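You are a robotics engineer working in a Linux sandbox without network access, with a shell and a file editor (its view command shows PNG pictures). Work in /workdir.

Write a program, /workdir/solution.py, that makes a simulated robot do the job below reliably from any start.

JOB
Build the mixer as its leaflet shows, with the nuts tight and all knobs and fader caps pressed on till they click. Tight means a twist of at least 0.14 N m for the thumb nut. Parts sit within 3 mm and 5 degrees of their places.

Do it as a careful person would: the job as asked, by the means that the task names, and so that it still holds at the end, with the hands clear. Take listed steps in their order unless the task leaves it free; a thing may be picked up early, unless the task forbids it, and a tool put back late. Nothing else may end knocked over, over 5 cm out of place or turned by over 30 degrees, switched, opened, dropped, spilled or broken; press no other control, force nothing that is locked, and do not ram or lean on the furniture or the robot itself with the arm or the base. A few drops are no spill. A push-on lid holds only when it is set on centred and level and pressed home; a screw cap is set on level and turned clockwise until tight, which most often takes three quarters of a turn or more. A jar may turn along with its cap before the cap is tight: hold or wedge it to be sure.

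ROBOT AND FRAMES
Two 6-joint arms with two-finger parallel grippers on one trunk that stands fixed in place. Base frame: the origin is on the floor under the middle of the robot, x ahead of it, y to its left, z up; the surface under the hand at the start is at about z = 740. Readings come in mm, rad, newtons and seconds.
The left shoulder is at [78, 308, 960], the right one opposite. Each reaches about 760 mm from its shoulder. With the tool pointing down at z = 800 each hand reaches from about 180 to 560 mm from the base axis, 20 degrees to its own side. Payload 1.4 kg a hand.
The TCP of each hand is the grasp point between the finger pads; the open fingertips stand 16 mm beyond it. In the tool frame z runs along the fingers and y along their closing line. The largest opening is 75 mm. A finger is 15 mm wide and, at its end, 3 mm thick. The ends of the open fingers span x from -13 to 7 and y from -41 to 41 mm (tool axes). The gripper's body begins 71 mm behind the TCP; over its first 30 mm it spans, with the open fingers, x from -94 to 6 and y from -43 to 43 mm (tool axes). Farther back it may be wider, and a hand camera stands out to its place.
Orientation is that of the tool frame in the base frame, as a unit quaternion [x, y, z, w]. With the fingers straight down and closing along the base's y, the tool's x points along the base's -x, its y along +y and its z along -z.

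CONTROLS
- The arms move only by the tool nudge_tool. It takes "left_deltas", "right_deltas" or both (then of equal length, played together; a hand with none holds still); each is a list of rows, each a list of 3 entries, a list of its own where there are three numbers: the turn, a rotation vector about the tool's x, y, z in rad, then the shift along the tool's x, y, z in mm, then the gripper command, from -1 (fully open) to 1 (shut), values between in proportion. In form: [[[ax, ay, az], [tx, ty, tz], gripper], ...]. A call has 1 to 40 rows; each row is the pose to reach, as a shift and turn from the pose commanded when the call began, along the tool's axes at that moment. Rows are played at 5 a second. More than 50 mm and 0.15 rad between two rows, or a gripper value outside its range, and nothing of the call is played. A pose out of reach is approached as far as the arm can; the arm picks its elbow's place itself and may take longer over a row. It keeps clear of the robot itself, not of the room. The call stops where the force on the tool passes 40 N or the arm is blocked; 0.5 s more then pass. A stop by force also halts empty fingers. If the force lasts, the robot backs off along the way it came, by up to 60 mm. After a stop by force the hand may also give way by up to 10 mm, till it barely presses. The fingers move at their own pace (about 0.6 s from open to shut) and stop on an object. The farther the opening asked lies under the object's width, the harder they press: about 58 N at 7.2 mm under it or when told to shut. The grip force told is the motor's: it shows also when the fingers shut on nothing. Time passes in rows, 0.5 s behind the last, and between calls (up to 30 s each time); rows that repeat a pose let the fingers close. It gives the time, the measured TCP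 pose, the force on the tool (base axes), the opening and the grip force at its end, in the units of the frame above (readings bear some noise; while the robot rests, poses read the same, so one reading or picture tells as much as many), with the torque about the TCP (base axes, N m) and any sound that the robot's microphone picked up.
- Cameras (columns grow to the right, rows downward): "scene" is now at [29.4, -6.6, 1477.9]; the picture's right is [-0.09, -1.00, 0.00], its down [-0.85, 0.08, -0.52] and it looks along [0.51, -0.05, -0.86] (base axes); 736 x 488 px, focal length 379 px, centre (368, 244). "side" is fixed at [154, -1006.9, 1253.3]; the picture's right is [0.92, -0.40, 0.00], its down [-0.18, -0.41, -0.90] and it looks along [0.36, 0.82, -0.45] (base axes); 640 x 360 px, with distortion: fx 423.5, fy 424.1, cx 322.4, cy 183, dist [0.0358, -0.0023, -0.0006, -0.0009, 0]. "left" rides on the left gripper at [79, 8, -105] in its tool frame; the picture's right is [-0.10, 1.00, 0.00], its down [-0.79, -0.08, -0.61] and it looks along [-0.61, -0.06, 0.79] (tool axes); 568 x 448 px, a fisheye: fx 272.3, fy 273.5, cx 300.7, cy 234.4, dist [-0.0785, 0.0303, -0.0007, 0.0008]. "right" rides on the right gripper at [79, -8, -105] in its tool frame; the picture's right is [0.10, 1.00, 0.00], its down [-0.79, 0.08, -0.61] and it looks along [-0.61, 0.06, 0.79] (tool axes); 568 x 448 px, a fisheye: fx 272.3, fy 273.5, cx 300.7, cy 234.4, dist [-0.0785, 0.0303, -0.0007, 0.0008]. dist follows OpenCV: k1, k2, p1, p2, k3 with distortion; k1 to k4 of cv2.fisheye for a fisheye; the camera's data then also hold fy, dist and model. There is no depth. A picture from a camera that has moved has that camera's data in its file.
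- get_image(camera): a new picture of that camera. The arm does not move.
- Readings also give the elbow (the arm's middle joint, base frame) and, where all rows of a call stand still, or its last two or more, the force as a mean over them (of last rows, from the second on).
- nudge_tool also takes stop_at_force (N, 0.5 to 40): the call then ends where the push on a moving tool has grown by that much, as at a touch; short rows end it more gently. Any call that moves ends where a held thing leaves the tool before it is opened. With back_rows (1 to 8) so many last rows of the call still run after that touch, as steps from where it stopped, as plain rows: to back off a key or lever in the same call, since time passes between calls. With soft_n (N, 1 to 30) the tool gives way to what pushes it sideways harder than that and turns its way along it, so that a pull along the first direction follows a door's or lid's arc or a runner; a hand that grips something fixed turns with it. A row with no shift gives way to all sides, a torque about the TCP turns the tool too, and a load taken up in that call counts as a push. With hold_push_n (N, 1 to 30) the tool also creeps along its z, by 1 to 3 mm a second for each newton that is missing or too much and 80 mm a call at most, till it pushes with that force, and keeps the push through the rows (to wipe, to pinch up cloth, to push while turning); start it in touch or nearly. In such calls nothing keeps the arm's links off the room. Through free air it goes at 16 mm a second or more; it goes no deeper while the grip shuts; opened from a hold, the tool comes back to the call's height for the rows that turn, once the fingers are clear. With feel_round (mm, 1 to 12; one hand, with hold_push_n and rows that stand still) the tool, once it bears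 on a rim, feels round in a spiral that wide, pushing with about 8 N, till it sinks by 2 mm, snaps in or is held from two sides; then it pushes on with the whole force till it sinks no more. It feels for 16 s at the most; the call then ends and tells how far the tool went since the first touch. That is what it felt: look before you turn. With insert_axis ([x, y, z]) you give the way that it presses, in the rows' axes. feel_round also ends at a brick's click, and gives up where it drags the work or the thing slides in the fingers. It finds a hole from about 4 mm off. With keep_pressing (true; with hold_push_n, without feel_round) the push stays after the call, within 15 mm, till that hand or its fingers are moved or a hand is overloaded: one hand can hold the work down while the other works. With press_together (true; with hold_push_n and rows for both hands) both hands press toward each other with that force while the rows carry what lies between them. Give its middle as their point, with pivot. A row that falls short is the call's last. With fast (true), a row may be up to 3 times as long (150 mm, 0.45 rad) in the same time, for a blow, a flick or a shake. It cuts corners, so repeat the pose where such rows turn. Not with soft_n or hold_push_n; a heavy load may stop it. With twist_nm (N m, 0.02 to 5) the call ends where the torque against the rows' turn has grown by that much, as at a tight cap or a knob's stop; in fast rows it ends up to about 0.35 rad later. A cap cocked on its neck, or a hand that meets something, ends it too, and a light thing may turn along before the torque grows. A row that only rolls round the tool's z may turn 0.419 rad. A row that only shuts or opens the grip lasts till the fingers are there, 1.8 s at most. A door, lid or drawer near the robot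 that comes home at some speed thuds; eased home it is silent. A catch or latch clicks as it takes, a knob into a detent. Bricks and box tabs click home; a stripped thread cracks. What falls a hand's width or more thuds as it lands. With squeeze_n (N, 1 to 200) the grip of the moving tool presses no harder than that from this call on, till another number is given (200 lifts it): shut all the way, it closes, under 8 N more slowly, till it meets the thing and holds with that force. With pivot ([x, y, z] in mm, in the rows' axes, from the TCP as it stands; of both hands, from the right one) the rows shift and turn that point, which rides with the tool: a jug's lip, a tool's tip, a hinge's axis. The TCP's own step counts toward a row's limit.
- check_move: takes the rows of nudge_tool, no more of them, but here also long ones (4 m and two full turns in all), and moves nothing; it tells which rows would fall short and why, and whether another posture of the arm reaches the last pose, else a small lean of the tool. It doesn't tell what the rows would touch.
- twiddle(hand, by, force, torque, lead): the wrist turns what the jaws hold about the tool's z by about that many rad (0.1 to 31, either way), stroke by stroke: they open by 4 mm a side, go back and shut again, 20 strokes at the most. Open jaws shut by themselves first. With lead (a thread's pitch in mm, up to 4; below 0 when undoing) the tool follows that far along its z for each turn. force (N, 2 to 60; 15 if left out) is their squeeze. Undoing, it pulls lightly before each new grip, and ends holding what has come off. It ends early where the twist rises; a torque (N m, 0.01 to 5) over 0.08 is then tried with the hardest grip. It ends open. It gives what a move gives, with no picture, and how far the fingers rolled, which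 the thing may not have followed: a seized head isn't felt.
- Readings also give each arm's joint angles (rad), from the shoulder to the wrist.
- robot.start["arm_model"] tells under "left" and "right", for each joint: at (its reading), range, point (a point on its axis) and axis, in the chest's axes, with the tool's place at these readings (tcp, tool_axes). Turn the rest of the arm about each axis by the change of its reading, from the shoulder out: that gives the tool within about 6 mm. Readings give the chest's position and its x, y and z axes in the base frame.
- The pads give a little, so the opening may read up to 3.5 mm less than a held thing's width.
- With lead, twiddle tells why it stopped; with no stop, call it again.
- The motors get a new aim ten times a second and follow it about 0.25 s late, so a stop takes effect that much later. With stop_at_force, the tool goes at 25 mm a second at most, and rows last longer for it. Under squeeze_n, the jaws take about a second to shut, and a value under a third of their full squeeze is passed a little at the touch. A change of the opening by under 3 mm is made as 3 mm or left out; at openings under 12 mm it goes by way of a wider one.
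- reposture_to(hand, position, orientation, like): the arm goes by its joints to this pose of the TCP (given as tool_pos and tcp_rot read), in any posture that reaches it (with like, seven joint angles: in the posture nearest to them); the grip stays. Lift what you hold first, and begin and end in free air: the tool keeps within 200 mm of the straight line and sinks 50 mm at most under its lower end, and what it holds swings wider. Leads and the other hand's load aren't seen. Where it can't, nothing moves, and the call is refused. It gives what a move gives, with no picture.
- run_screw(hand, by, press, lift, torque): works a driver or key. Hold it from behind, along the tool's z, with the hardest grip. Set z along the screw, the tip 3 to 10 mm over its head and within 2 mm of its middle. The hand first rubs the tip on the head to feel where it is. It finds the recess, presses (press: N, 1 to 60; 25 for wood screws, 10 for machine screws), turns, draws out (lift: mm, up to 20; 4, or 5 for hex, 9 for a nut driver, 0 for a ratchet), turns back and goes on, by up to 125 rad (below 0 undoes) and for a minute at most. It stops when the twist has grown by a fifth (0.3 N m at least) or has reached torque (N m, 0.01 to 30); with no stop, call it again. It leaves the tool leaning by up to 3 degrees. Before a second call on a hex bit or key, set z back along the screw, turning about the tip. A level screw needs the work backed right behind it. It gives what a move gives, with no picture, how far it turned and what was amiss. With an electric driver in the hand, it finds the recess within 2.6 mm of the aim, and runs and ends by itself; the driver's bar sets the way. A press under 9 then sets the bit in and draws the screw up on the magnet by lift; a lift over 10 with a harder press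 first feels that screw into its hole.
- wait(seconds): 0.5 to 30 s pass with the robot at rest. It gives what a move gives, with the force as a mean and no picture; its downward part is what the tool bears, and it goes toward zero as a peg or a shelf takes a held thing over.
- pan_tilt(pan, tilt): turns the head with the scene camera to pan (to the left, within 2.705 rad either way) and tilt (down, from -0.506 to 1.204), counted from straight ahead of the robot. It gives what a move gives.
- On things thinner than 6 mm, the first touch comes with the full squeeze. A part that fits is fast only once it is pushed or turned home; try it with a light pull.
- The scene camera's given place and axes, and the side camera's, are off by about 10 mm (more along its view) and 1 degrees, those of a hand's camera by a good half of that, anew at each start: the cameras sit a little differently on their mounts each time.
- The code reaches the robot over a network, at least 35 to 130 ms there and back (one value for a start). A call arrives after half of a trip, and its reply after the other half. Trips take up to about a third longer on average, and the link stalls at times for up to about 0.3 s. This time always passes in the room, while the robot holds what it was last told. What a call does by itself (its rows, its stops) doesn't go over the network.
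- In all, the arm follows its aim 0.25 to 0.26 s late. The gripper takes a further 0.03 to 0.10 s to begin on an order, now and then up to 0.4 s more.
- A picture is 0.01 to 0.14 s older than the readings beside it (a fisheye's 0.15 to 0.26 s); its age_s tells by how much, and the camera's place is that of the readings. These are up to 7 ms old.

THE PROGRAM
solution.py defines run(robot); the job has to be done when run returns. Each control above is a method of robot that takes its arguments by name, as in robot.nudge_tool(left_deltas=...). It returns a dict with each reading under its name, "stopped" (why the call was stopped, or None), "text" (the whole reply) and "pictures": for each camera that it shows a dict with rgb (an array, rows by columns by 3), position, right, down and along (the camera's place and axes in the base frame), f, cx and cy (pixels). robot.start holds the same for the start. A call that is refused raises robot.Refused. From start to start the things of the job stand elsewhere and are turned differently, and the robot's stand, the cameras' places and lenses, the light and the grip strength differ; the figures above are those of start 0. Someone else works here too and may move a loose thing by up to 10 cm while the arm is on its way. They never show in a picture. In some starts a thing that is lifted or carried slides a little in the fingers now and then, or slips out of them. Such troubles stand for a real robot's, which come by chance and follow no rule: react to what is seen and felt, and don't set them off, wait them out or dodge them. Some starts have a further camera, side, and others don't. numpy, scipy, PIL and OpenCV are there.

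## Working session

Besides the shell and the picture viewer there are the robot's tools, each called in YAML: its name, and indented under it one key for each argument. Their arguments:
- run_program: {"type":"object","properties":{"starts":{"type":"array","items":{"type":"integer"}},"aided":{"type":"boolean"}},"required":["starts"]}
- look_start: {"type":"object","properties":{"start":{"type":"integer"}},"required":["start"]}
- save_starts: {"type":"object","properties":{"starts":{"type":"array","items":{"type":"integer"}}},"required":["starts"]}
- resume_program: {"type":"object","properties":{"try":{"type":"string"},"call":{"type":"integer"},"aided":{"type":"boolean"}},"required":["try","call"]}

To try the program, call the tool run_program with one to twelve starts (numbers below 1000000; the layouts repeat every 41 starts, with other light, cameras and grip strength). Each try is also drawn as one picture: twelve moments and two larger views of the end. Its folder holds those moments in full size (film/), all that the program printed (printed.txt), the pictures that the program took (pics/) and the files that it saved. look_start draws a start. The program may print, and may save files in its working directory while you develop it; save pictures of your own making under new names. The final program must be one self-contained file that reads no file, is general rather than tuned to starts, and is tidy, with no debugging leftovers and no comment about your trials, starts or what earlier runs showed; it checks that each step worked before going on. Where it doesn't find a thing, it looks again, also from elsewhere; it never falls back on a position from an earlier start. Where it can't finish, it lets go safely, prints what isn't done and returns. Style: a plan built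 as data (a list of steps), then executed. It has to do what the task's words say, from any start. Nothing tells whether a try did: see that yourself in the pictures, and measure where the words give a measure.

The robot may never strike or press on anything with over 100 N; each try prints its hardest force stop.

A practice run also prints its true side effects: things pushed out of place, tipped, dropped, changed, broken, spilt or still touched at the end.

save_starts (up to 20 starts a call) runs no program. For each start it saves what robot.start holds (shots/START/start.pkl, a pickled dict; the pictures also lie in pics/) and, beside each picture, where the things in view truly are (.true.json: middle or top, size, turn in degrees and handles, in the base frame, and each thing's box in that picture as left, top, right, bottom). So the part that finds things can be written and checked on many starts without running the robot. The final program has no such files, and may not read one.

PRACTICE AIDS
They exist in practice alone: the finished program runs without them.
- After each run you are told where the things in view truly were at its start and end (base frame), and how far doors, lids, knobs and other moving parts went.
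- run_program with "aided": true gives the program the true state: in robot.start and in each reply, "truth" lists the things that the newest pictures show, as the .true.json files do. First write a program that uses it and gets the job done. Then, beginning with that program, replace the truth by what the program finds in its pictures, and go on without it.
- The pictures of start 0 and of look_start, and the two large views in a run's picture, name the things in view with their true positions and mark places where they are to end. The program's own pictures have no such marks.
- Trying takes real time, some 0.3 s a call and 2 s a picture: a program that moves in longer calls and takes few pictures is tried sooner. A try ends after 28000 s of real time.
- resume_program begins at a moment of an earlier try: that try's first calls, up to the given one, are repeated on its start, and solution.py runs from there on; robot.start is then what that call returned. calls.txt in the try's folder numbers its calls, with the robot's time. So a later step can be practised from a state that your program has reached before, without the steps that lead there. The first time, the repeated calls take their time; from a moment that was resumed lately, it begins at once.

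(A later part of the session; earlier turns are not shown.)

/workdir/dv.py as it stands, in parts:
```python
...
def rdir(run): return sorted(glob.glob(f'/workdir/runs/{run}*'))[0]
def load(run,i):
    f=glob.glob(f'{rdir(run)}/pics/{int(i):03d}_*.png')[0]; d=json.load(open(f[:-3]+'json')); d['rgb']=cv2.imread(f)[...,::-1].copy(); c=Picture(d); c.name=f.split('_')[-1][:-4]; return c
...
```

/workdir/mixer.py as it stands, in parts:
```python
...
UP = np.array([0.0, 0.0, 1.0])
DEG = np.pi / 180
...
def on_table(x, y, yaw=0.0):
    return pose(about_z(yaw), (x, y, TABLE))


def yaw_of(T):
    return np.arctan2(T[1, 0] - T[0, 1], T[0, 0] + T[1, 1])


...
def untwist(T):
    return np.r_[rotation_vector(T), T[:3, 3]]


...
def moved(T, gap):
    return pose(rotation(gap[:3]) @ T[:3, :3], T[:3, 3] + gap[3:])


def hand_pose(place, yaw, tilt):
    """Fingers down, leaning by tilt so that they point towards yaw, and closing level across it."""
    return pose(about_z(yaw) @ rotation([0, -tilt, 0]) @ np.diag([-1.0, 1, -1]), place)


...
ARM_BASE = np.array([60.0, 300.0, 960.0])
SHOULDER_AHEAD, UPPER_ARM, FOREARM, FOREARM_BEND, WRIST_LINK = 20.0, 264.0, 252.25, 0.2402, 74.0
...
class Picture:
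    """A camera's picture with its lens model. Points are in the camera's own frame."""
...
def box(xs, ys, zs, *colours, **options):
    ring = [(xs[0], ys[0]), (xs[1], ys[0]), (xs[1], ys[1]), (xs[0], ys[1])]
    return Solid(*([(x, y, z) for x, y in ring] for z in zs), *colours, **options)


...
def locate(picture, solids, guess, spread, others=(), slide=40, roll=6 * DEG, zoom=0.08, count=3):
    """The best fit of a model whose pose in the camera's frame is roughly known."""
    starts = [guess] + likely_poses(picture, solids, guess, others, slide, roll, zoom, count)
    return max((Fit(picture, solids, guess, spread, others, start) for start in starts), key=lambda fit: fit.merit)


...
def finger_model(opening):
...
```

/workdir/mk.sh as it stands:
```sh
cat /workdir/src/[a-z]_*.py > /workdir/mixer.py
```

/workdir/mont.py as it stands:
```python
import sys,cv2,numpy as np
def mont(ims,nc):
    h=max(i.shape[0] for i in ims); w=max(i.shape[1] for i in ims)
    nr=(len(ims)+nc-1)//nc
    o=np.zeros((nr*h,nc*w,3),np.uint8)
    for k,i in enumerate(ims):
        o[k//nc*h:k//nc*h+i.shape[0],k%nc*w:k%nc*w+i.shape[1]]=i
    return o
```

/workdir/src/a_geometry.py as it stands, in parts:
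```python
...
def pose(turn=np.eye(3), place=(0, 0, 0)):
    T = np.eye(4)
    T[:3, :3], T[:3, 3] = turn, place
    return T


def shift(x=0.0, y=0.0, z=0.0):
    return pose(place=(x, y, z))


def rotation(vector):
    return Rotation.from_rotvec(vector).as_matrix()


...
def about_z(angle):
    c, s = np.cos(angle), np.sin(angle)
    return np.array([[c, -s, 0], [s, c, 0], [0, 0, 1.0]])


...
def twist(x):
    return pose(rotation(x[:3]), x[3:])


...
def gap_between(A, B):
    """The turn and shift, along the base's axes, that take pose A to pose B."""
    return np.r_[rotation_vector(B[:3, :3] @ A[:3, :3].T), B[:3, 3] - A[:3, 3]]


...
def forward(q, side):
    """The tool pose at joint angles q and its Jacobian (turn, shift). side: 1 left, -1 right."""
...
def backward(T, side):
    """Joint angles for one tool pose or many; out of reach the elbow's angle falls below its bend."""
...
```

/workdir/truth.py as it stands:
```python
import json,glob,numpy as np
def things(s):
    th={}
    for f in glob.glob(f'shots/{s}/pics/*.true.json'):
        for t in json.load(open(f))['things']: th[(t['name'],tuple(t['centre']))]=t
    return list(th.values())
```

```bash
cd /workdir; cat > t10.py <<'E'
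from dv import *
from scipy.optimize import least_squares
out=pickle.load(open('cal.pkl','rb'))
def loads(q,side):
    T,J=forward(q,side); t=np.cumsum(q[1:4])-[0,FOREARM_BEND,0]
    com=T[:3,3]-T[:3,:3]@[35,0,100]; Jc=J[3:]+np.cross(J[:3].T,com-T[:3,3]).T
    tau=-Jc[2]/100; tau[1]+=(1.0*264*np.sin(t[0])+1.2*(264*np.sin(t[0]))+.7*252*np.sin(t[1]))/100; tau[2]+=.7*252*np.sin(t[1])/100
    return tau
for (s,h),(W,D) in out.items():
    side=1 if h=='left' else -1; D=[d for d in D if d[3]>.7]; qs=[backward(d[1],side) for d in D]; taus=[loads(q,side) for q in qs]; good=np.array([q[2]>.8 for q in qs])
    for name,sd in(('off',[.04]*6+[0]*20),('+sag',[.04]*6+[0,.004,.004,.02,.02,.02]+[0]*14),('+base',[.04]*6+[0,.004,.004,.02,.02,.02]+[.008]*3+[1.5]*3+[.01]*2+[3]*3+[0]*3)):
        sd=np.array(sd); names=sorted({d[0] for d in D})
        def res(x,raw=False):
            p=x[:26]*sd; r=[]
            for d,q,tau in zip(D,qs,taus):
                o=x[26+3*names.index(d[0]):][:3]; Wd=W[d[0]]@pose(about_z(o[2]*.1),(o[0]*20,o[1]*20,0))
                B=shift(60,300*side,900); T=B@twist(np.r_[p[18:20],0,p[20:23]])@inv(B)@forward(q+p[:6]+p[6:12]*tau,side)[0]@twist(p[12:18])
                g=gap_between(T,Wd@inv(d[2]))
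                r.append(g*[57.3,57.3,57.3,1,1,1] if raw<2 else np.r_[g*[57.3,57.3,57.3,1,1,1],np.linalg.solve(forward(q,side)[1],g)*57.3])
            r=np.array(r)
            return r if raw else np.r_[(r[good]/[.2,.2,.2,1,1,.7]).ravel(),x]
        f=least_squares(res,np.zeros(26+3*len(names)),loss='soft_l1'); r=res(f.x,True)[good]; p=f.x[:26]*sd
        print(s,h,name,'rms',np.sqrt((r**2).mean(0)),'max',abs(r).max(0),'off',p[:6]*57.3,'sag',p[7:12]*57.3,'obj',f.x[26:].reshape(-1,3)[:,:2].ravel()*20)
        if name=='+sag' and (h=='right' or s==24):
            for q,x in zip(qs,res(f.x,2)):
                if q[2]<1.0 or norm(x[3:6])>3: print('     ',q,x[3:6].round(1),x[6:].round(1))
E
time python t10.py
```

```text
12 left off rms [0.23 0.22 0.1  0.69 0.83 1.58] max [0.42 0.48 0.2  1.3  1.6  2.63] off [ 0.6   0.65 -0.61  4.81  0.17  1.43] sag [-0. -0. -0. -0.  0.] obj [ -1.79 -12.96  -4.78 -15.22]
12 left +sag rms [0.18 0.29 0.1  0.51 0.9  0.89] max [0.39 0.58 0.2  1.1  1.54 1.6 ] off [ 0.45  0.02 -3.16  4.6   0.17  1.38] sag [ 0.03  0.66  0.06 -0.03  0.  ] obj [ -1.71 -15.22  -3.75 -15.68]
12 left +base rms [0.11 0.16 0.11 0.48 0.81 0.81] max [0.25 0.35 0.25 1.22 1.64 2.01] off [ 0.6   2.36 -1.86  4.18  0.43  1.19] sag [-0.04  0.35 -0.04  0.66  0.  ] obj [ -1.94 -13.43  -4.05 -14.92]
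12 right off rms [ 1.12  1.61  0.13  9.89  4.35 11.01] max [ 4.56  6.39  0.3  33.98 17.51 42.67] off [ 0.01 -0.58  0.33 -5.   -0.43  1.48] sag [-0.  0.  0.  0.  0.] obj [-3.41 21.94 -9.14 21.24]
12 right +sag rms [ 1.08  1.58  0.14  9.85  4.3  10.5 ] max [ 4.42  6.22  0.31 33.6  17.3  40.54] off [-0.03  0.63 -2.4  -4.97 -0.45  1.35] sag [-0.1   0.58 -0.19 -0.38  0.01] obj [-3.43 22.57 -9.09 22.23]
      [0.71 0.99 0.95 1.35 2.22 1.82] [-0.4  0.3 -7.4] [ 0.2  1.2 -0.3  0.   0.4  0.7]
      [0.61 1.1  0.57 1.32 1.85 1.04] [-1.4 -0.7 -5.7] [ 0.3 -1.7  4.7 -3.   0.8  0.3]
      [0.49 0.62 1.34 0.8  1.65 0.21] [-33.6 -17.3 -40.5] [ 0.4 -0.3  8.3 -0.4  1.1 -0. ]
      [0.42 0.95 0.76 1.41 1.68 1.37] [-1.4  1.  -5.8] [ 0.4 -0.   1.3 -0.9  0.7  0.4]
      [0.4  0.63 1.34 0.83 1.79 0.56] [ 0.7  3.5 -1.7] [ 0.6  0.5 -0.4 -0.1  0.6  0.3]
      [0.42 0.77 1.1  1.2  1.71 1.03] [ 1.7 -0.1 -3.4] [ 0.1  0.7 -0.4 -0.   0.7  0.4]
      [0.54 0.91 1.06 0.75 1.82 0.52] [-0.7  0.9 -5.1] [ 0.3  0.6  0.  -0.3  0.7 -0. ]
      [-0.32  0.7   1.31  0.97  1.67  0.57] [ 2.1 -0.8  2.7] [-0.1  0.2 -1.   0.6 -0.2 -0. ]
      [-0.23  0.57  1.53  0.53  1.53 -0.08] [1.7 0.8 4.3] [ 0.1 -0.3 -0.5  0.4 -0.2 -0.1]
      [-0.25  0.5   1.67  0.61  1.32 -0.59] [ 0.9 -1.6  4.3] [-0.2 -0.3 -0.5  0.5  0.   0. ]
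      [-0.24  1.07  0.85  1.08  1.55 -0.1 ] [-0.7 -0.5 -0.3] [-0.1 -0.2  0.4 -0.2 -0.   0.1]
      [-0.13  1.12  0.79  1.06  1.81  0.95] [-2.9  1.  -0. ] [ 0.  -1.2  2.3 -1.1 -0.2 -0.1]
      [-0.19  0.71  1.39  0.93  1.39 -1.05] [-25.1   5.5 -16.8] [ 0.1 -2.1  7.5 -2.7  0.1  0.1]
      [-0.44  0.53  1.81  0.45  1.   -0.98] [-0.1 -1.5  3.8] [-0.3 -0.4 -0.4  0.7 -0.2 -0.1]
      [0.04 1.02 0.92 1.13 1.95 1.39] [-1.9  0.   0.1] [-0.1 -0.4  0.6 -0.1 -0.2 -0.1]
      [-0.18  0.46  1.73  0.58  1.39 -0.42] [-7.9  1.2 -2.5] [ 0.  -0.7  1.5  0.2  0.2  0. ]
      [-0.32  0.77  1.35  0.8   1.76  0.7 ] [2.  0.2 2.5] [-0.   0.2 -0.9  0.7 -0.3  0.1]
      [-0.35  0.95  0.91  0.95  1.4  -0.47] [1.2 0.4 1.1] [ 0.   0.  -0.2 -0.  -0.1  0.2]
12 right +base rms [0.85 1.62 0.11 9.85 4.46 9.9 ] max [ 3.66  6.31  0.2  34.1  18.11 38.36] off [ 0.05  1.06 -0.85 -5.21 -0.93  2.05] sag [0.01 0.2  0.09 1.11 0.  ] obj [ -3.99  20.4  -10.02  20.7 ]
24 left off rms [0.36 0.53 0.15 2.3  1.24 4.04] max [ 1.01  2.52  0.3  11.13  5.29 13.51] off [ 1.27  0.2  -0.11  2.62  0.42 -2.64] sag [0. 0. 0. 0. 0.] obj [ 2.32  2.95 -1.51 -9.22]
24 left +sag rms [0.31 0.63 0.15 2.42 1.29 3.5 ] max [ 1.16  2.8   0.3  12.07  5.33 15.84] off [ 1.05 -1.29 -4.71  2.33  0.38 -2.73] sag [ 0.11  1.16 -0.14 -0.06 -0.  ] obj [ 2.17  6.14  0.31 -9.33]
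      [-0.34  1.13  0.61  1.34  1.61  0.49] [-0.6 -0.7  1.2] [ 0.  -0.3  0.2  0.   0.3  0.1]
      [-0.11  1.01  0.87  1.27  1.53 -1.75] [-0.4  0.5  0.9] [ 0.1 -0.4  0.6 -0.3  0.1 -0. ]
      [-0.06  0.97  0.86  1.26  1.46 -1.23] [0.5 0.9 1.9] [ 0.3 -0.3  0.1 -0.1  0.4  0.1]
      [-0.13  0.98  0.84  1.32  1.54 -1.24] [-0.2  0.   0.9] [ 0.1 -0.5  0.8 -0.5  0.2  0.1]
      [-0.31  0.92  0.95  1.17  1.39 -1.08] [0.6 0.2 1.6] [ 0.1 -0.1 -0.2  0.1  0.3  0.1]
      [-0.72  0.72  1.33  0.72  1.2  -0.75] [-0.4  1.5 -2.9] [ 0.  -0.   0.7 -0.6 -0.2 -0. ]
      [-0.86  1.01  0.9   0.71  1.26 -0.49] [ 0.2 -0.3 -1.2] [-0.1 -0.1  0.5 -0.6 -0.3  0.3]
      [-0.49  1.16  0.55  1.13  2.06  0.99] [-2.5  2.8 -0.9] [ 0.  -3.5  7.1 -4.  -0.3 -0.3]
      [-0.55  0.68  1.39  0.47  1.89  0.41] [12.1 -5.3 15.8] [ 0.  -0.3 -2.  -0.7 -0.5  0. ]
      [-0.65  0.75  1.42  0.48  1.58  0.01] [-0.3  0.6 -2.9] [-0.   0.3  0.2 -0.2 -0.2  0. ]
      [-0.71  0.87  0.96  0.76  1.59  0.04] [-0.8 -1.2 -0.3] [-0.3 -0.5  1.2 -1.1 -0.5  0. ]
      [-0.89  0.95  0.93  0.85  1.11 -0.8 ] [-0.8 -0.3 -2.4] [-0.2 -0.1  0.8 -0.7 -0.4  0.1]
      [-0.65  0.92  0.8   1.23  1.8   0.88] [ 0.1  0.5 -2.5] [-0.   0.2  0.1 -0.1 -0.3 -0.1]
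24 left +base rms [0.29 0.54 0.15 2.3  1.24 3.15] max [ 1.38  2.64  0.37 11.46  5.19 15.54] off [ 1.2   1.58 -0.34  1.85  1.09 -2.95] sag [-0.01  0.17 -0.03  0.7  -0.01] obj [ 1.93  4.62  0.17 -9.42]
24 right off rms [ 0.53  1.68  0.24  8.59  2.98 10.16] max [ 0.83  4.4   0.83 26.4   9.06 28.22] off [ 1.52  0.33  0.33  4.11  1.83 -3.64] sag [ 0.  0.  0. -0.  0.] obj [ 7.15 22.94  9.41 14.15]
24 right +sag rms [0.5  1.61 0.25 8.24 3.1  9.59] max [ 0.83  4.    0.82 25.03  9.5  24.96] off [ 1.35 -1.14 -0.72  4.21  1.8  -3.87] sag [ 0.16  0.15  0.39 -1.4   0.01] obj [ 6.28 21.48  7.96 14.47]
      [ 0.59  1.09  0.59  1.3   1.56 -0.09] [-26.7 -18.6 -31.9] [ 0.2 -2.2 11.7 -1.7  0.9 -0. ]
      [0.3  0.94 0.97 1.22 1.57 0.4 ] [10.7  2.6  7.6] [ 0.1 -0.2 -1.8 -0.5  0.5  0.2]
      [0.7  0.86 1.2  1.23 2.22 1.81] [ 1.1 -0.9 -3.9] [-0.1  0.4  0.2 -0.5  0.2  0.1]
      [0.59 0.9  0.94 1.14 1.85 1.03] [-1.2 -0.5 -2.4] [ 0.2 -0.2  0.9 -0.6  0.6  0.1]
      [0.46 0.52 1.49 0.76 1.65 0.19] [-0.2 -0.3 -4.4] [ 0.1  0.6 -0.  -0.   0.5  0.1]
      [0.36 0.53 1.5  0.77 1.77 0.52] [-0.3  2.4 -4.4] [ 0.4  0.6  0.  -0.3  0.2  0.1]
      [-0.1   0.85  1.1   0.85  1.58  0.03] [10.   0.3 18. ] [-0.  -1.4 -1.2 -0.4 -0.6 -0.2]
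      [-0.38  0.44  1.92  0.24  1.12 -0.61] [25.  -9.5 25. ] [-0.2  0.  -4.8  0.6 -0.6  0.4]
      [-0.12  1.13  0.69  1.09  1.65  0.33] [-14.8   2.4  -6.5] [-0.  -3.   7.1 -2.  -0.2  0.1]
      [-0.33  0.64  1.43  0.74  1.3  -0.66] [ 9.8 -3.2 11.2] [-0.1 -0.2 -1.9 -0.  -0.4  0.2]
      [-0.5   0.68  1.55  0.6   0.98 -1.04] [-3.2  1.2 -1.7] [-0.1 -0.1  0.5  0.2 -0.   0.2]
      [-0.04  1.21  0.53  1.25  1.96  1.3 ] [-45.2   3.4 -38.1] [  0.2 -10.6  29.  -10.4   0.2  -0.2]
      [-0.26  0.59  1.52  0.69  1.36 -0.5 ] [13.7 -6.  18.9] [-0.5 -0.4 -3.4  1.2 -0.8 -1.1]
24 right +base rms [0.37 1.61 0.24 8.53 2.79 9.14] max [ 0.95  4.04  0.83 25.59  8.37 24.3 ] off [ 1.83 -0.08 -1.69  4.35  1.53 -3.38] sag [0.17 0.39 0.32 1.01 0.01] obj [ 9.18 24.83 12.72 12.44]
real	0m39.931s
user	0m40.074s
sys	0m0.048s
```

```bash
cd /workdir; cat > t11.py <<'E'
from dv import *
MOUNT={'left':pose(rotation([-0.4968,-0.5474,1.6012]),(79.2,7.8,-105)),'right':pose(rotation([-0.533,-0.4838,1.4151]),(79.2,-7.8,-105))}
run='006_start12'
L=[json.loads(l) for l in open(rdir(run)+'/log.jsonl')]
fs=sorted(glob.glob(f'{rdir(run)}/pics/*_right.png'))[1:]; k=0; hist=[]
for l in L:
    r=l['r']
    if l['call']=='get_image' and l['args']['camera']=='right':
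        c=load(run,fs[k].split('/')[-1][:3]); Tr=c.pose@inv(MOUNT['right']); k+=1
        if k in(2,3,4,12,13,14,15,16): print(k,hist,'pic',backward(Tr,-1)[2].round(3),Tr[:3,3],r.get('time'))
        hist=[]
    elif 'right_tool_pos' in r: hist.append((l['call'][:4],r['time'],r['right_joint angles'][3],r['right_tool_pos'],r['stopped']))
    hist=hist[-3:]
E
python t11.py; sed -n 1,60p runs/008_start24/solution.py 2>/dev/null || ls runs/008_start24; grep -v '^$' runs/008_start24/printed.txt | tail -32 | cut -c1-200
```

```text
2 [('repo', 101.4, 0.812, [458.0, -46.3, 878.2], None), ('repo', 102.5, 0.536, [489.4, -11.6, 866.9], None), ('wait', 103.6, 0.548, [491.9, -9.9, 869.4], None)] pic 0.571 [491.44 -11.22 869.2 ] None
3 [('repo', 104.6, 0.457, [490.0, -11.7, 873.9], None), ('repo', 105.9, 1.34, [480.8, -80.9, 901.7], None), ('wait', 107.0, 1.34, [478.0, -83.0, 898.5], None)] pic 1.344 [477.81 -83.7  898.84] None
4 [('repo', 108.0, 1.34, [477.7, -83.1, 898.4], None), ('repo', 109.2, 0.761, [488.3, -78.6, 894.8], None), ('wait', 110.3, 0.754, [490.6, -78.1, 894.5], None)] pic 0.761 [490.39 -79.04 895.03] None
12 [('repo', 133.8, 0.867, [556.0, -318.6, 878.5], None), ('repo', 135.1, 1.672, [483.3, -390.3, 861.2], None), ('wait', 136.2, 1.667, [484.3, -390.5, 863.5], None)] pic 1.667 [ 483.97 -391.05  863.76] None
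13 [('repo', 137.2, 1.632, [483.0, -390.2, 878.3], None), ('repo', 138.5, 0.841, [538.9, -416.8, 816.9], None), ('wait', 139.6, 0.845, [539.7, -416.9, 815.8], None)] pic 0.851 [ 539.29 -417.87  816.19] None
14 [('repo', 140.7, 0.569, [536.8, -415.8, 874.3], None), ('repo', 141.9, 0.792, [579.7, -370.7, 803.4], None), ('wait', 143.0, 0.785, [581.2, -370.8, 805.0], None)] pic 0.788 [ 581.34 -371.73  805.49] None
15 [('repo', 144.2, 0.314, [574.8, -369.7, 872.7], None), ('repo', 145.7, 1.396, [492.6, -389.0, 846.0], None), ('wait', 146.8, 1.389, [492.0, -389.4, 846.0], None)] pic 1.392 [ 491.18 -390.34  844.56] None
16 [('repo', 147.8, 1.297, [487.2, -389.0, 877.6], None), ('repo', 148.9, 1.81, [474.1, -428.2, 834.6], None), ('wait', 150.0, 1.812, [473.0, -427.7, 833.5], None)] pic 1.81 [ 472.93 -428.67  834.03] None
import sys; sys.path.insert(0,'/workdir')
from mdl import *
def run(robot):
    robot=Log(robot); R=Arm(robot,'right'); L=Arm(robot,'left')
    f=find(robot.start,'faceplate')[0]; Two=T_(rz(f['yaw']),f['centre'][:2]+[740]); M=plate()+GROUND
    hide=np.zeros((448,568),bool); hide[325:]=True
    for A,y in((L,330),(R,-300)):
        A.jump([330,y,860] if A is L else [400,-430,800],ori(0,0))
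        for w in(75,55,35,17,6,0):
            A.go(w=w,hold=4); A.pic(); print(A.op)
        A.go(w=75); A.by([0,0,80])
    P=np.array(f['centre'][:2]+[830])+[-30,0,0]; R.jump(P,ori(15,0)); R.go()
    st={}; X=None
    def look(t):
        nonlocal X
        c=Cam(R.pic()['pictures']['right'])
        if X is None: X=T_((inv(T_(R.R,R.p))@c.T)[:3,:3],[79,-8,-105])
        if st: T,q,e=locate(c,M,inv(c.T)@st['W'],hide=hide)
        else: T,q,e=locate(c,M,inv(c.T)@Two,hide=hide,shift=60)
        st['W']=c.T@T; Tt=Two@inv(T)@inv(X); Tr=c.T@inv(X)
        print(t,'q%.2f'%q,'rd',(Tr[:3,3]-R.cp).round(1),'true-rd',(Tt[:3,3]-Tr[:3,3]).round(1),np.degrees(rv(Tt[:3,:3]@Tr[:3,:3].T)).round(2),R.q[J])
    look('start')
    for a in(12,9,7):
        R.go(P,ori(a,0)); look(f'tilt {a}'); R.read(robot.wait(seconds=3)); look('wait')
    R.go(P,ori(15,0)); look('back'); R.read(robot.wait(seconds=3)); look('wait');  R.read(robot.wait(seconds=10)); look('wait')
    for i in range(3):
        R.by([0,0,5]); look('up'); R.by([0,0,-5]); look('dn')
    R.go(P,ori(7,0)); R.go(P,ori(15,0),hold=10); look('back hold')
74.9
55.0
34.9
17.0
6.1
0.0
74.9
55.0
34.9
17.0
6.1
0.0
start q0.93 rd [-0.3 -1.3  0.7] true-rd [-8.6 11.1 -2. ] [-0.75  5.05  2.91] [-0.29  0.98  0.95  0.95  1.5  -0.28]
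tilt 12 q0.91 rd [-0.4 -0.5  1.7] true-rd [-9.7 10.  -1.2] [-0.58  5.06  2.9 ] [-0.28  1.05  0.82  1.06  1.51 -0.28]
wait q0.91 rd [-0.9 -0.5  1.1] true-rd [-9.7 10.3 -1.3] [-0.56  5.08  2.93] [-0.28  1.05  0.82  1.06  1.51 -0.28]
tilt 9 q0.87 rd [-0.2 -0.3  0.3] true-rd [-19.1  12.5  -9.6] [0.1  6.88 3.03] [-0.28  1.15  0.64  1.2   1.53 -0.27]
wait q0.89 rd [-1.4 -0.2 -0.6] true-rd [-12.8  11.2  -0.8] [-0.45  5.04  3.04] [-0.28  1.15  0.64  1.2   1.53 -0.27]
tilt 7 q0.86 rd [15.4 -5.1  2.2] true-rd [-36.6  17.7 -17.6] [0.79 9.49 3.05] [-0.27  1.24  0.45  1.26  1.54 -0.27]
wait q0.84 rd [ 12.7  -4.1 -29.7] true-rd [-27.4  14.9  -5. ] [-0.22  6.5   3.06] [-0.27  1.27  0.51  1.2   1.53 -0.27]
back q0.27 rd [ 11.4  -4.1 -28.3] true-rd [-14.   -7.9  22.1] [-2.6   0.47  2.69] [-0.29  1.02  1.    0.82  1.5  -0.27]
wait q0.92 rd [ 15.5  -5.6 -23.2] true-rd [-8.8 12.4 -4.7] [-0.89  5.27  2.89] [-0.29  1.01  1.01  0.81  1.5  -0.28]
wait q0.92 rd [ 15.5  -5.6 -22.7] true-rd [-8.7 12.2 -4.5] [-0.89  5.25  2.87] [-0.29  1.01  1.01  0.81  1.49 -0.28]
up q0.94 rd [ 17.7  -6.1 -22. ] true-rd [-8.9 12.  -4.8] [-0.92  5.25  2.82] [-0.29  1.    1.    0.81  1.49 -0.27]
dn q0.94 rd [ 18.7  -6.7 -19.1] true-rd [-8.5 12.3 -4. ] [-0.95  5.2   2.81] [-0.29  1.01  1.    0.81  1.49 -0.27]
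up q0.94 rd [ 17.3  -6.1 -22.1] true-rd [-8.6 12.  -4.8] [-0.9   5.23  2.81] [-0.29  1.    1.    0.81  1.49 -0.27]
dn q0.93 rd [ 17.6  -6.5 -20.2] true-rd [-8.5 12.3 -4. ] [-0.94  5.18  2.84] [-0.29  1.    1.01  0.8   1.49 -0.28]
up q0.94 rd [ 17.4  -6.4 -21.9] true-rd [-8.8 12.3 -5.7] [-0.89  5.32  2.84] [-0.29  1.    1.    0.81  1.49 -0.28]
dn q0.94 rd [ 18.2  -6.  -18.5] true-rd [-8.5 11.6 -4. ] [-0.93  5.17  2.77] [-0.29  1.    1.    0.8   1.49 -0.27]
back hold q0.93 rd [ 16.9  -5.5 -21.7] true-rd [-8.8 12.4 -4.8] [-0.89  5.26  2.9 ] [-0.29  1.01  1.    0.81  1.5  -0.27]
```

```bash
cd /workdir; cat > src/d_rig.py <<'E'
# ---------------------------------------------------------------- the robot

LOOSE = (0.2, 0.2, 0.2, 50, 50, 50)
FULL_OPENING = 75.0
BACKDROP = ([box((-5e3, 5e3), (-5e3, 5e3), (900, 910), (120, 125, 130), (120, 125, 130), tracked=False)], np.eye(4))


class Calibration:
    """A Kalman filter for the errors of both arms' readings and the places of the large things."""

    ARM_SPREAD = np.array([0.03, 0.03, 0.04, 0.06, 0.04, 0.05, 0.002, 0.006, 0.012, 0.012, 0.004, 0.008])
    NOISE = np.diag([0.004, 0.004, 0.003, 1.2, 1.2, 1.0]) ** 2
    THINGS = ("case", "rack", "plate")

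    def __init__(self):
        self.state = np.zeros(2 * len(self.ARM_SPREAD) + 3 * len(self.THINGS))
        self.covariance = np.diag(np.r_[self.ARM_SPREAD, self.ARM_SPREAD, np.ones(3 * len(self.THINGS))] ** 2)

    def slot(self, thing):
        first = 2 * len(self.ARM_SPREAD) + 3 * self.THINGS.index(thing)
        return slice(first, first + 3)

    def place(self, thing):
        return on_table(*self.state[self.slot(thing)])

    def put(self, thing, T, spread=30.0):
        slot = self.slot(thing)
        self.state[slot] = *T[:2, 3], yaw_of(T)
        self.covariance[slot], self.covariance[:, slot] = 0, 0
        self.covariance[slot, slot] = np.diag([spread, spread, spread / 200]) ** 2

    def effects(self, reading, side):
        """How joint offsets, sag under the arm's weight and a leaning base would move the tool."""
        q = backward(reading, side)
        J = forward(q, side)[1]
        lever = -(J[5] + np.cross(J[:3].T, reading[:3, :3] @ [-35, 0, -100])[:, 2]) / 100
        lever[1:3] += np.array([5.8 * np.sin(q[1]), 0]) + 1.8 * np.sin(q[1] + q[2] - FOREARM_BEND)
        arm = reading[:3, 3] - ARM_BASE * [1, side, 1]
        H, first = np.zeros((6, len(self.state))), len(self.ARM_SPREAD) * (side < 0)
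        H[:, first:first + len(self.ARM_SPREAD)] = np.c_[J, (J * lever)[:, 1:5],
                                                         np.vstack([np.eye(3), np.cross(np.eye(3), arm).T])[:, :2]]
        return H

    def true_pose(self, reading, side):
        return moved(reading, self.effects(reading, side) @ self.state)

    def reading_for(self, T, side):
        reading = T
        for _ in range(4):
            reading = moved(T, -self.effects(reading, side) @ self.state)
        return reading

    def learn(self, thing, reading, side, thing_in_tool, height=0.0):
        """Takes in one sighting; says whether it agreed with what is known."""
        place, slot = self.place(thing) @ shift(z=height), self.slot(thing)
        seen = place @ inv(thing_in_tool)
        surprise = gap_between(self.true_pose(reading, side), seen)
        H = self.effects(reading, side)
        H[3:5, slot][:, :2] = -np.eye(2)
        H[:, slot.stop - 1] = -np.r_[UP, np.cross(UP, seen[:3, 3] - place[:3, 3])]
        S = H @ self.covariance @ H.T + self.NOISE
        self.misfit = surprise @ np.linalg.solve(S, surprise)
        if self.misfit > 60:
            return False
        gain = self.covariance @ H.T @ inv(S)
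        self.state += gain @ surprise
        self.covariance -= gain @ S @ gain.T
        return True


class Arm:
    """One arm with its gripper and camera. Its goals are true poses; `aim` is what it was last told."""

    def __init__(self, rig, name, side):
        self.rig, self.name, self.side = rig, name, side
        self.read(rig.robot.start)
        self.aim, self.width = self.reading, self.opening
        self.trim = np.zeros(6)
        self.tool_in_camera = inv(Picture(rig.robot.start["pictures"][name]).pose) @ self.reading

    def read(self, reply):
        turn, place = reply[self.name + "_tcp_rot"], reply[self.name + "_tool_pos"]
        self.reading = pose(Rotation.from_quat(turn).as_matrix(), place)
        self.opening = reply[self.name + "_opening"]
        self.force = np.array(reply[self.name + "_wrist_force"])
        self.torque = np.array(reply[self.name + "_torque"])

    @property
    def pose(self):
        return self.rig.calibration.true_pose(self.reading, self.side)

    @property
    def camera(self):
        return self.pose @ inv(self.tool_in_camera)

    def aim_for(self, goal):
        return moved(self.rig.calibration.reading_for(goal, self.side), self.trim)

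    def move(self, *goals, **options):
        return self.rig.move({self: goals}, **options)

    def picture(self):
        return self.rig.picture(self.name)

    def fingers(self):
        return finger_model(self.opening), self.tool_in_camera

    def find_fingers(self, picture):
        """Learns from the fingers' outline how the camera really sits on the gripper."""
        fit = locate(picture, finger_model(self.opening), self.tool_in_camera, (0.008, 0.008, 0.008, 5, 5, 5),
                     [BACKDROP], slide=35, roll=0, zoom=0.12)
        if fit.quality > 0.7:
            self.tool_in_camera = fit.pose
        return fit


class Rig:
    """The robot's controls, with both arms' readings kept up to date."""

    def __init__(self, robot):
        self.robot, self.calibration = robot, Calibration()
        self.left, self.right = self.arms = Arm(self, "left", 1), Arm(self, "right", -1)

    def call(self, control, **arguments):
        reply = getattr(self.robot, control)(**arguments)
        for arm in self.arms:
            arm.read(reply)
        return reply

    def picture(self, camera):
        return Picture(self.robot.get_image(camera=camera)["pictures"][camera])

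    def move(self, routes, width=None, step=40.0, turn=0.14, rest=1, **options):
        """Takes each arm through its goals on straight lines, together; the grip changes on the way."""
        aims = {arm: [arm.aim] + [arm.aim_for(goal) for goal in goals] for arm, goals in routes.items()}
        paths = {arm: [] for arm in routes}
        for leg in range(min(map(len, routes.values()))):
            gaps = {arm: gap_between(*aims[arm][leg:leg + 2]) for arm in routes}
            count = int(max(max(norm(gap[:3]) / turn, norm(gap[3:]) / step) for gap in gaps.values())) + 1
            for arm, gap in gaps.items():
                paths[arm] += [moved(aims[arm][leg], gap * (k + 1) / count) for k in range(count)]
        return self.play({arm: path + [aims[arm][-1]] * rest for arm, path in paths.items()}, width, **options)

    def play(self, paths, width=None, **options):
        for first in range(0, max(map(len, paths.values())), 40):
            rows = {}
            for arm, path in paths.items():
                arm.width = arm.width if width is None else width
                grip = float(np.clip(1 - 2 * arm.width / FULL_OPENING, -1, 1))
                steps = [untwist(inv(arm.aim) @ aim) for aim in path[first:first + 40]]
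                rows[arm.name + "_deltas"] = [[step[:3].tolist(), step[3:].tolist(), grip] for step in steps]
            reply = self.call("nudge_tool", **rows, **options)
            for arm, path in paths.items():
                arm.aim = arm.reading if reply["stopped"] else path[first:first + 40][-1]
            if reply["stopped"]:
                break
        return reply


E
sh mk.sh; cat > hx.py <<'E'
import json,pickle,time,numpy as np
import mixer as M
from mixer import *
np.set_printoptions(precision=2,suppress=True,linewidth=170)
class Log:
    def __init__(s,robot): s.r=robot; s.start=robot.start; s.Refused=robot.Refused; s.f=open('log.jsonl','w'); s.n=0; s.w('start',{},robot.start); s.last=robot.start
    def w(s,n,k,r):
        d={a:b for a,b in r.items() if a not in('pictures','text')}; d['extra']=extra(r)
        s.f.write(json.dumps({'n':s.n,'call':n,'args':{a:(len(b) if a.endswith('deltas') else b) for a,b in k.items()},'r':d},default=lambda o:o.tolist())+'\n'); s.f.flush()
    def __getattr__(s,n):
        def f(**k):
            r=getattr(s.r,n)(**k); s.n+=1; s.w(n,k,r); s.last=r; return r
        return f
def extra(r): return [l for l in r['text'].split('\n') if l and not l.startswith(('left_','right_','time','chest','head','left joints','right joints'))]
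def find(r,n): return [t for t in r['truth'] if t['name']==n]
def say(a,t='',goal=None):
    r=a.rig.robot.last; g=gap_between(a.aim,a.reading) if goal is None else gap_between(goal,a.pose)
    print(t,a.name[0],'#%d'%a.rig.robot.n,'p',a.pose[:3,3].round(1),'e',g[3:].round(1),(g[:3]/DEG).round(1),'F',a.force,'T',a.torque,'op',a.opening,r.get('stopped') or '',*extra(r))
E
cat > solution.py <<'E'
import sys; sys.path.insert(0,'/workdir')
from hx import *
def run(robot):
    robot=Log(robot); rig=Rig(robot); L=rig.left; t0=time.time()
    P=np.array([430,250,860.]); G=hand_pose(P,-20*DEG,15*DEG); L.move(G,width=0,rest=3); say(L,'start')
    for ax in range(3):
        out=[]
        for k in list(range(1,7))+list(range(5,-7,-1))+list(range(-5,1)):
            d=np.zeros(3); d[ax]=k; L.move(hand_pose(P+d,-20*DEG,15*DEG)); out.append(np.r_[k,L.reading[:3,3]-P,(backward(L.aim,1)-backward(L.reading,1))*1000])
        print('axis',ax); print(np.array(out).round(1)[::1])
    print('time',time.time()-t0,robot.n)
    G=hand_pose((400,400,790),0,10*DEG); L.move(shift(z=80)@G,G); say(L,'above')
    r=L.move(shift(z=-60)@G,stop_at_force=5,step=4); say(L,'touch'); p=L.reading.copy()
    rig.call('wait',seconds=1); say(L,'wait')
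    L.move(shift(z=30)@p); say(L,'up30')
    G2=L.aim; r=L.move(shift(z=-25)@G2); say(L,'dn'); r=rig.play({L:[L.aim]*10},hold_push_n=15); say(L,'push'); L.aim=L.reading; p=L.reading.copy()
    rig.call('wait',seconds=1); say(L,'wait')
    L.move(shift(z=30)@p); say(L,'up30')
    G2=L.aim; L.move(shift(z=-32)@G2); say(L,'dn')
    for k in range(5): L.move(shift(z=-4)@L.aim,rest=2); say(L,'more')
    L.move(G2); say(L,'back')
E
```

```text
(no output)
```

run_program:
  starts: [24]

```text
start 24: the program ran to its end; ended at 94 s after 88 calls; force stops 1, the hardest at 40 N; side effects: none; picture: runs/009_start24/film.png
truly, at the start (base frame, mm): mixer case middle [541.0, -95.0, 770.0], turned 91.0 degrees; channel card middle [566.0, 287.0, 776.0], turned -105.0 degrees; channel card middle [531.0, 159.0, 776.0], turned -105.0 degrees; channel card middle [554.0, 244.0, 776.0], turned -105.0 degrees; main card middle [543.0, 202.0, 776.0], turned -105.0 degrees; faceplate middle [578.0, -443.0, 758.0], turned 109.0 degrees; thumb nut middle [284.0, 78.0, 746.0], turned -12.0 degrees; thumb nut middle [325.0, 116.0, 746.0], turned 163.0 degrees; thumb nut middle [385.0, -111.0, 746.0], turned 64.0 degrees; thumb nut middle [328.0, -355.0, 746.0], turned -171.0 degrees; red knob middle [328.0, -25.0, 749.0], turned -136.0 degrees; red knob middle [377.0, 138.0, 749.0], turned -96.0 degrees; red knob middle [388.0, -291.0, 749.0], turned -106.0 degrees; blue knob middle [329.0, 34.0, 749.0], turned 124.0 degrees; blue knob middle [373.0, -229.0, 749.0], turned 35.0 degrees; blue knob middle [328.0, 249.0, 749.0], turned -60.0 degrees
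truly, at the end (base frame, mm): mixer case middle [541.0, -95.0, 770.0], turned 91.0 degrees; channel card middle [566.0, 287.0, 776.0], turned -105.0 degrees; channel card middle [531.0, 159.0, 776.0], turned -105.0 degrees; channel card middle [554.0, 244.0, 776.0], turned -105.0 degrees; main card middle [543.0, 202.0, 776.0], turned -105.0 degrees; faceplate middle [578.0, -443.0, 758.0], turned 109.0 degrees; thumb nut middle [284.0, 78.0, 746.0], turned -12.0 degrees; thumb nut middle [325.0, 116.0, 746.0], turned 163.0 degrees; thumb nut middle [385.0, -111.0, 746.0], turned 64.0 degrees; thumb nut middle [328.0, -355.0, 746.0], turned -171.0 degrees; red knob middle [328.0, -25.0, 749.0], turned -136.0 degrees; red knob middle [377.0, 138.0, 749.0], turned -96.0 degrees; red knob middle [388.0, -291.0, 749.0], turned -106.0 degrees; blue knob middle [329.0, 34.0, 749.0], turned 124.0 degrees; blue knob middle [373.0, -229.0, 749.0], turned 35.0 degrees; blue knob middle [328.0, 249.0, 749.0], turned -60.0 degrees
uch l #75 p [400.2 401.5 757.4] e [0. 0. 0.] [0. 0. 0.] F [-0.4  0.6  0.9] T [-0.01  0.01  0.01] op 0.0 stopped in row 11 (left hand): the force on the tool changed by as much as was asked; the commanded pose now lies on the row's line, as far along as the tool got stopped in row 11 (left hand): the force on the tool changed by as much as was asked; the commanded pose now lies on the row's line, as far along as the tool got
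wait l #76 p [400.2 401.5 757.4] e [0. 0. 0.] [0. 0. 0.] F [-0.3  0.5  0.2] T [ 0.   -0.01  0.01] op 0.0 
up30 l #77 p [399.8 398.5 784.9] e [-0.4 -3.  -2.5] [-0.1  0.1 -0.1] F [-2.9 -0.8  0.1] T [ 0.03 -0.03 -0.02] op 0.0 
dn l #78 p [400.4 399.5 762.3] e [ 0.2 -2.  -0.1] [ 0.  -0.1  0. ] F [ 0.8 -0.1  1.6] T [ 0.02  0.01 -0.03] op 0.0 
push l #79 p [400.4 399.  755.5] e [ 0.2 -2.5 -6.9] [-0.2  0.6 -0.1] F [ 0.   2.  17.2] T [-0.11  0.14 -0.01] op 0.0 
wait l #80 p [400.4 399.  755.5] e [0. 0. 0.] [0. 0. 0.] F [-0.2  0.5 17.3] T [-0.07  0.2  -0.01] op 0.0 
up30 l #81 p [400.6 397.7 777.5] e [ 0.2 -1.3 -8. ] [ 0.2 -0.5  0. ] F [ 0.7  0.6 -1.2] T [ 0.01  0.   -0.03] op 0.0 
dn l #82 p [402.7 398.  757.3] e [0. 0. 0.] [0. 0. 0.] F [-1.7 -0.4  0.7] T [-0.01  0.03  0.02] op 0.0 stopped in row 2 (left hand): the force on the tool passed its limit at 40 N (the readings are from after the stop); the commanded pose is now the measured one stops so far: 1, the hardest at 40 N stopped in row 2 (left hand): the force on the tool passed its limit at 40 N (the readings are from after the stop); the commanded pose is now the measured one
more l #83 p [402.3 397.9 756.5] e [-0.4 -0.1  3.2] [-0.   0.1  0.1] F [-3.1 -0.6  8.9] T [-0.02  0.1  -0.01] op 0.0  stops so far: 1, the hardest at 40 N
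more l #84 p [402.1 398.1 755.4] e [-0.6  0.1  6.1] [-0.1  0.4  0.1] F [-1.  -0.3 18.3] T [-0.04  0.15  0.02] op 0.0  stops so far: 1, the hardest at 40 N
more l #85 p [401.7 397.8 754.6] e [-1.  -0.2  9.3] [-0.1  0.5  0.1] F [-1.6  0.6 25.4] T [-0.07  0.18 -0.04] op 0.0  stops so far: 1, the hardest at 40 N
more l #86 p [399.9 397.2 752. ] e [-2.8 -0.8 10.7] [-0.2  0.9  0.1] F [-1.9 -0.5 30.4] T [-0.08  0.2  -0.04] op 0.0  stops so far: 1, the hardest at 40 N
more l #87 p [397.3 396.4 748.9] e [-5.4 -1.6 11.6] [-0.2  1.5  0.1] F [-1.4  0.1 35. ] T [-0.12  0.15 -0.05] op 0.0  stops so far: 1, the hardest at 40 N
back l #88 p [398.4 398.4 784.1] e [-2.  -0.6 -1.4] [-0.  -0.2  0.2] F [ 1.2  0.  -1.9] T [ 0.   -0.04  0.01] op 0.0  stops so far: 1, the hardest at 40 N
```

```bash
cd /workdir; head -78 runs/009_start24/printed.txt | cut -c1-120
```

```text
start l #1 p [430.  247.7 861.4] e [ 0.  -2.3  1.4] [ 0.1 -0.1  0. ] F [-2.5 -0.4  0. ] T [-0.01 -0.01 -0.01] op 0.0 
axis 0
[[ 1.  -0.1 -1.5  0.9  4.8  5.2 -3.6 -0.3  2.9  7. ]
 [ 2.   1.9 -1.   2.2  4.   7.4 -1.6 -0.3  4.4  5.7]
 [ 3.   3.2 -1.6  1.1  5.4  4.4 -2.2  3.2  4.8  7.1]
 [ 4.   3.9 -0.9  1.6  3.7  6.5 -3.   1.9  4.3  5.5]
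 [ 5.   4.8  0.2  2.   0.7  6.1 -0.5 -2.5  4.   4.8]
 [ 6.   5.2  0.1  2.2  1.2  8.4 -3.1 -2.2  4.1  5.3]
 [ 5.   5.  -0.1  1.1  1.5  2.3  1.2 -2.4  4.2  5.5]
 [ 4.   3.5  0.2  0.3  1.  -0.2  1.9 -4.5  4.2  4.9]
 [ 3.   2.1  0.4 -0.2  0.6  0.5 -1.4 -2.   4.1  4.5]
 [ 2.   2.1  0.4 -0.2  0.2 -3.   3.7 -3.6  4.   4.1]
 [ 1.   0.7  0.6  0.4 -0.2 -0.6  2.8 -5.1  3.9  3.8]
 [ 0.  -0.6  0.8  0.1 -0.6  0.1  0.6 -3.6  3.8  3.4]
 [-1.  -2.1  1.  -0.7 -0.9  0.7 -3.8  0.1  3.7  3. ]
 [-2.  -3.   1.2 -0.3 -1.6  2.7 -5.   1.4  3.5  2.5]
 [-3.  -3.4  1.3 -0.8 -2.  -1.8 -0.7 -0.5  3.5  2. ]
 [-4.  -4.8  1.4 -0.5 -2.1  0.1 -2.1 -1.   3.4  1.9]
 [-5.  -6.1  0.8  0.6 -0.3  2.6 -0.8 -4.8  3.7  1.7]
 [-6.  -7.5  1.3 -0.8 -1.5  0.4 -3.6 -1.8  3.4  0.5]
 [-5.  -6.   0.4  0.1 -0.1  2.8 -3.5 -0.5  1.4  0.2]
 [-4.  -4.1  0.2  0.2  0.9  3.3 -4.1  4.1  3.7  2.6]
 [-3.  -2.8  0.   0.6  1.3  2.8 -1.7  2.1  3.8  3. ]
 [-2.  -1.4  0.2  0.2  0.6  0.9 -0.7  3.   3.6  2.4]
 [-1.  -1.4  0.2  0.2  1.   4.3 -5.6  4.6  3.7  2.7]
 [ 0.  -0.1  0.3  0.7  0.6  4.1 -3.2  2.3  3.6  2.4]]
axis 1
[[ 1.  -0.6  1.2  0.   0.9  4.5 -6.8  5.4  4.   5. ]
 [ 2.   0.5  2.7  1.  -0.8  2.5  0.5  0.1  3.6  3.3]
 [ 3.   0.4  2.7  0.8  1.9  2.1  0.2  0.9  4.2  5.9]
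 [ 4.   0.5  3.8  1.   2.5  2.2  0.9  0.2  6.4  6.3]
 [ 5.  -0.4  4.9  0.4  1.7  2.7 -2.3  0.8  4.3  5.6]
 [ 6.   0.   6.6  0.3  0.6  1.6 -1.1  0.8  6.   4.3]
 [ 5.   0.   6.6  0.3 -2.1  1.9 -1.6  0.8  5.3  1.8]
 [ 4.   0.   5.7  0.1 -2.2  1.7 -2.1  1.4  5.  -0.3]
 [ 3.   0.7  4.9  0.6 -2.9  0.3  2.1 -1.3  4.5 -3.3]
 [ 2.   0.5  3.6  0.9 -3.   2.9 -0.5  0.6  2.4 -3. ]
 [ 1.   0.4  2.6  0.6 -3.   2.8 -1.6  1.8  2.4 -3. ]
 [ 0.   0.3  1.   0.4 -1.3  0.9  0.3 -0.2  2.9 -1.4]
 [-1.   0.3  1.   0.4 -3.9  1.4 -0.3 -0.1  2.3 -4. ]
 [-2.   0.4 -0.2  0.3 -4.4  2.4 -2.3  2.8  0.1 -4.1]
 [-3.   0.1 -1.9  0.4 -2.4  3.2 -3.2  2.9  0.6 -2.2]
 [-4.   0.  -2.8  0.5 -2.6  3.8 -3.6  2.7  0.6 -2.4]
 [-5.  -0.3 -3.7  0.7 -3.6  3.5 -2.1 -0.7 -1.8 -5.1]
 [-6.  -0.5 -4.9  0.2 -2.9  3.3 -4.   1.4 -1.7 -4.5]
 [-5.  -0.2 -4.3  0.  -2.1  1.8 -2.7  1.8 -1.2 -1.7]
 [-4.  -0.1 -4.2  0.3  0.2  1.5 -1.   0.5 -0.6  0.5]
 [-3.   0.2 -3.1  0.3 -0.3  2.2 -2.1  3.  -0.6  2. ]
 [-2.  -0.4 -1.9  0.   0.3  2.1 -3.1  1.9  1.7  2.7]
 [-1.  -0.4 -1.4 -0.1  1.7  1.7 -3.   2.3  2.1  4. ]
 [ 0.  -0.1  0.2 -0.1 -0.2  1.  -1.9  1.9  1.8  4.1]]
axis 2
[[ 1.  -0.3  0.   0.2  0.4  0.5 -4.3  4.8  2.   4.7]
 [ 2.   0.1 -0.3  1.6  1.2 -0.4 -1.2  2.6  1.9  3.5]
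 [ 3.   0.1 -1.   2.6  3.2 -0.5 -1.1  2.8  2.1  3.1]
 [ 4.  -0.5 -0.2  4.1  1.2  2.5 -3.2  1.7  1.9  3.5]
 [ 5.  -0.5  0.   4.9  0.6  4.1 -6.6  5.6  1.6  2.7]
 [ 6.  -1.4 -0.4  5.3  2.   4.4 -9.3  6.   2.1  4.3]
 [ 5.  -1.5 -0.5  5.   2.3  5.7 -8.2  3.5  2.2  4.6]
 [ 4.  -1.5  0.3  5.   0.2  7.5 -6.5 -0.1  1.7  2.5]
 [ 3.  -1.9  0.4  3.7  1.   6.9 -6.8 -1.1  3.9  3. ]
 [ 2.  -1.5  0.8  2.5 -0.2  5.4 -5.5 -0.9  3.6  1.8]
 [ 1.  -1.1  0.7  2.  -0.1  4.7 -2.4 -3.3  3.7  2. ]
 [ 0.  -0.5  0.5  0.5 -0.7  3.4 -2.8  0.3  1.5  1.7]
 [-1.  -1.   0.4 -0.3 -0.2  5.4 -4.8  0.3  1.6  2.1]
 [-2.  -1.3  0.4 -1.5 -0.1  6.1 -6.7  1.5  1.6  2.2]
 [-3.  -1.6  0.4 -3.3  1.   2.7 -5.  -0.7  4.   2.9]
 [-4.  -0.9  0.4 -3.7 -0.3  4.4 -5.1  1.6  1.6  2.1]
 [-5.  -0.4  1.  -5.4 -1.1  0.3 -2.1  0.7  3.4  1. ]
 [-6.  -0.5  0.2 -6.6  0.2  1.7 -5.2  4.6  1.3  0.3]
 [-5.  -0.4  0.4 -6.4 -0.5  0.  -6.2  7.1  1.5  1.9]
 [-4.  -0.5  0.4 -5.4 -0.4  0.6 -7.   7.6  1.4  1.6]
 [-3.  -0.4  0.4 -4.4 -0.5  0.1 -6.2  7.1  1.5  1.9]
 [-2.  -0.7 -0.3 -3.3  1.7 -0.7 -4.6  4.2  1.9  1.9]
 [-1.   0.2  0.  -1.5  0.5 -0.6 -1.4  3.1  1.4  0.5]
 [ 0.   0.2  0.1 -1.4  0.2 -1.9 -3.4  6.4  1.4  0.3]]
time 36.456318378448486 73
above l #74 p [400.6 401.7 791.7] e [0.6 1.7 1.7] [ 0.  -0.1  0. ] F [0.2 0.  1.1] T [ 0.01  0.   -0.04] op 0.0 
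```

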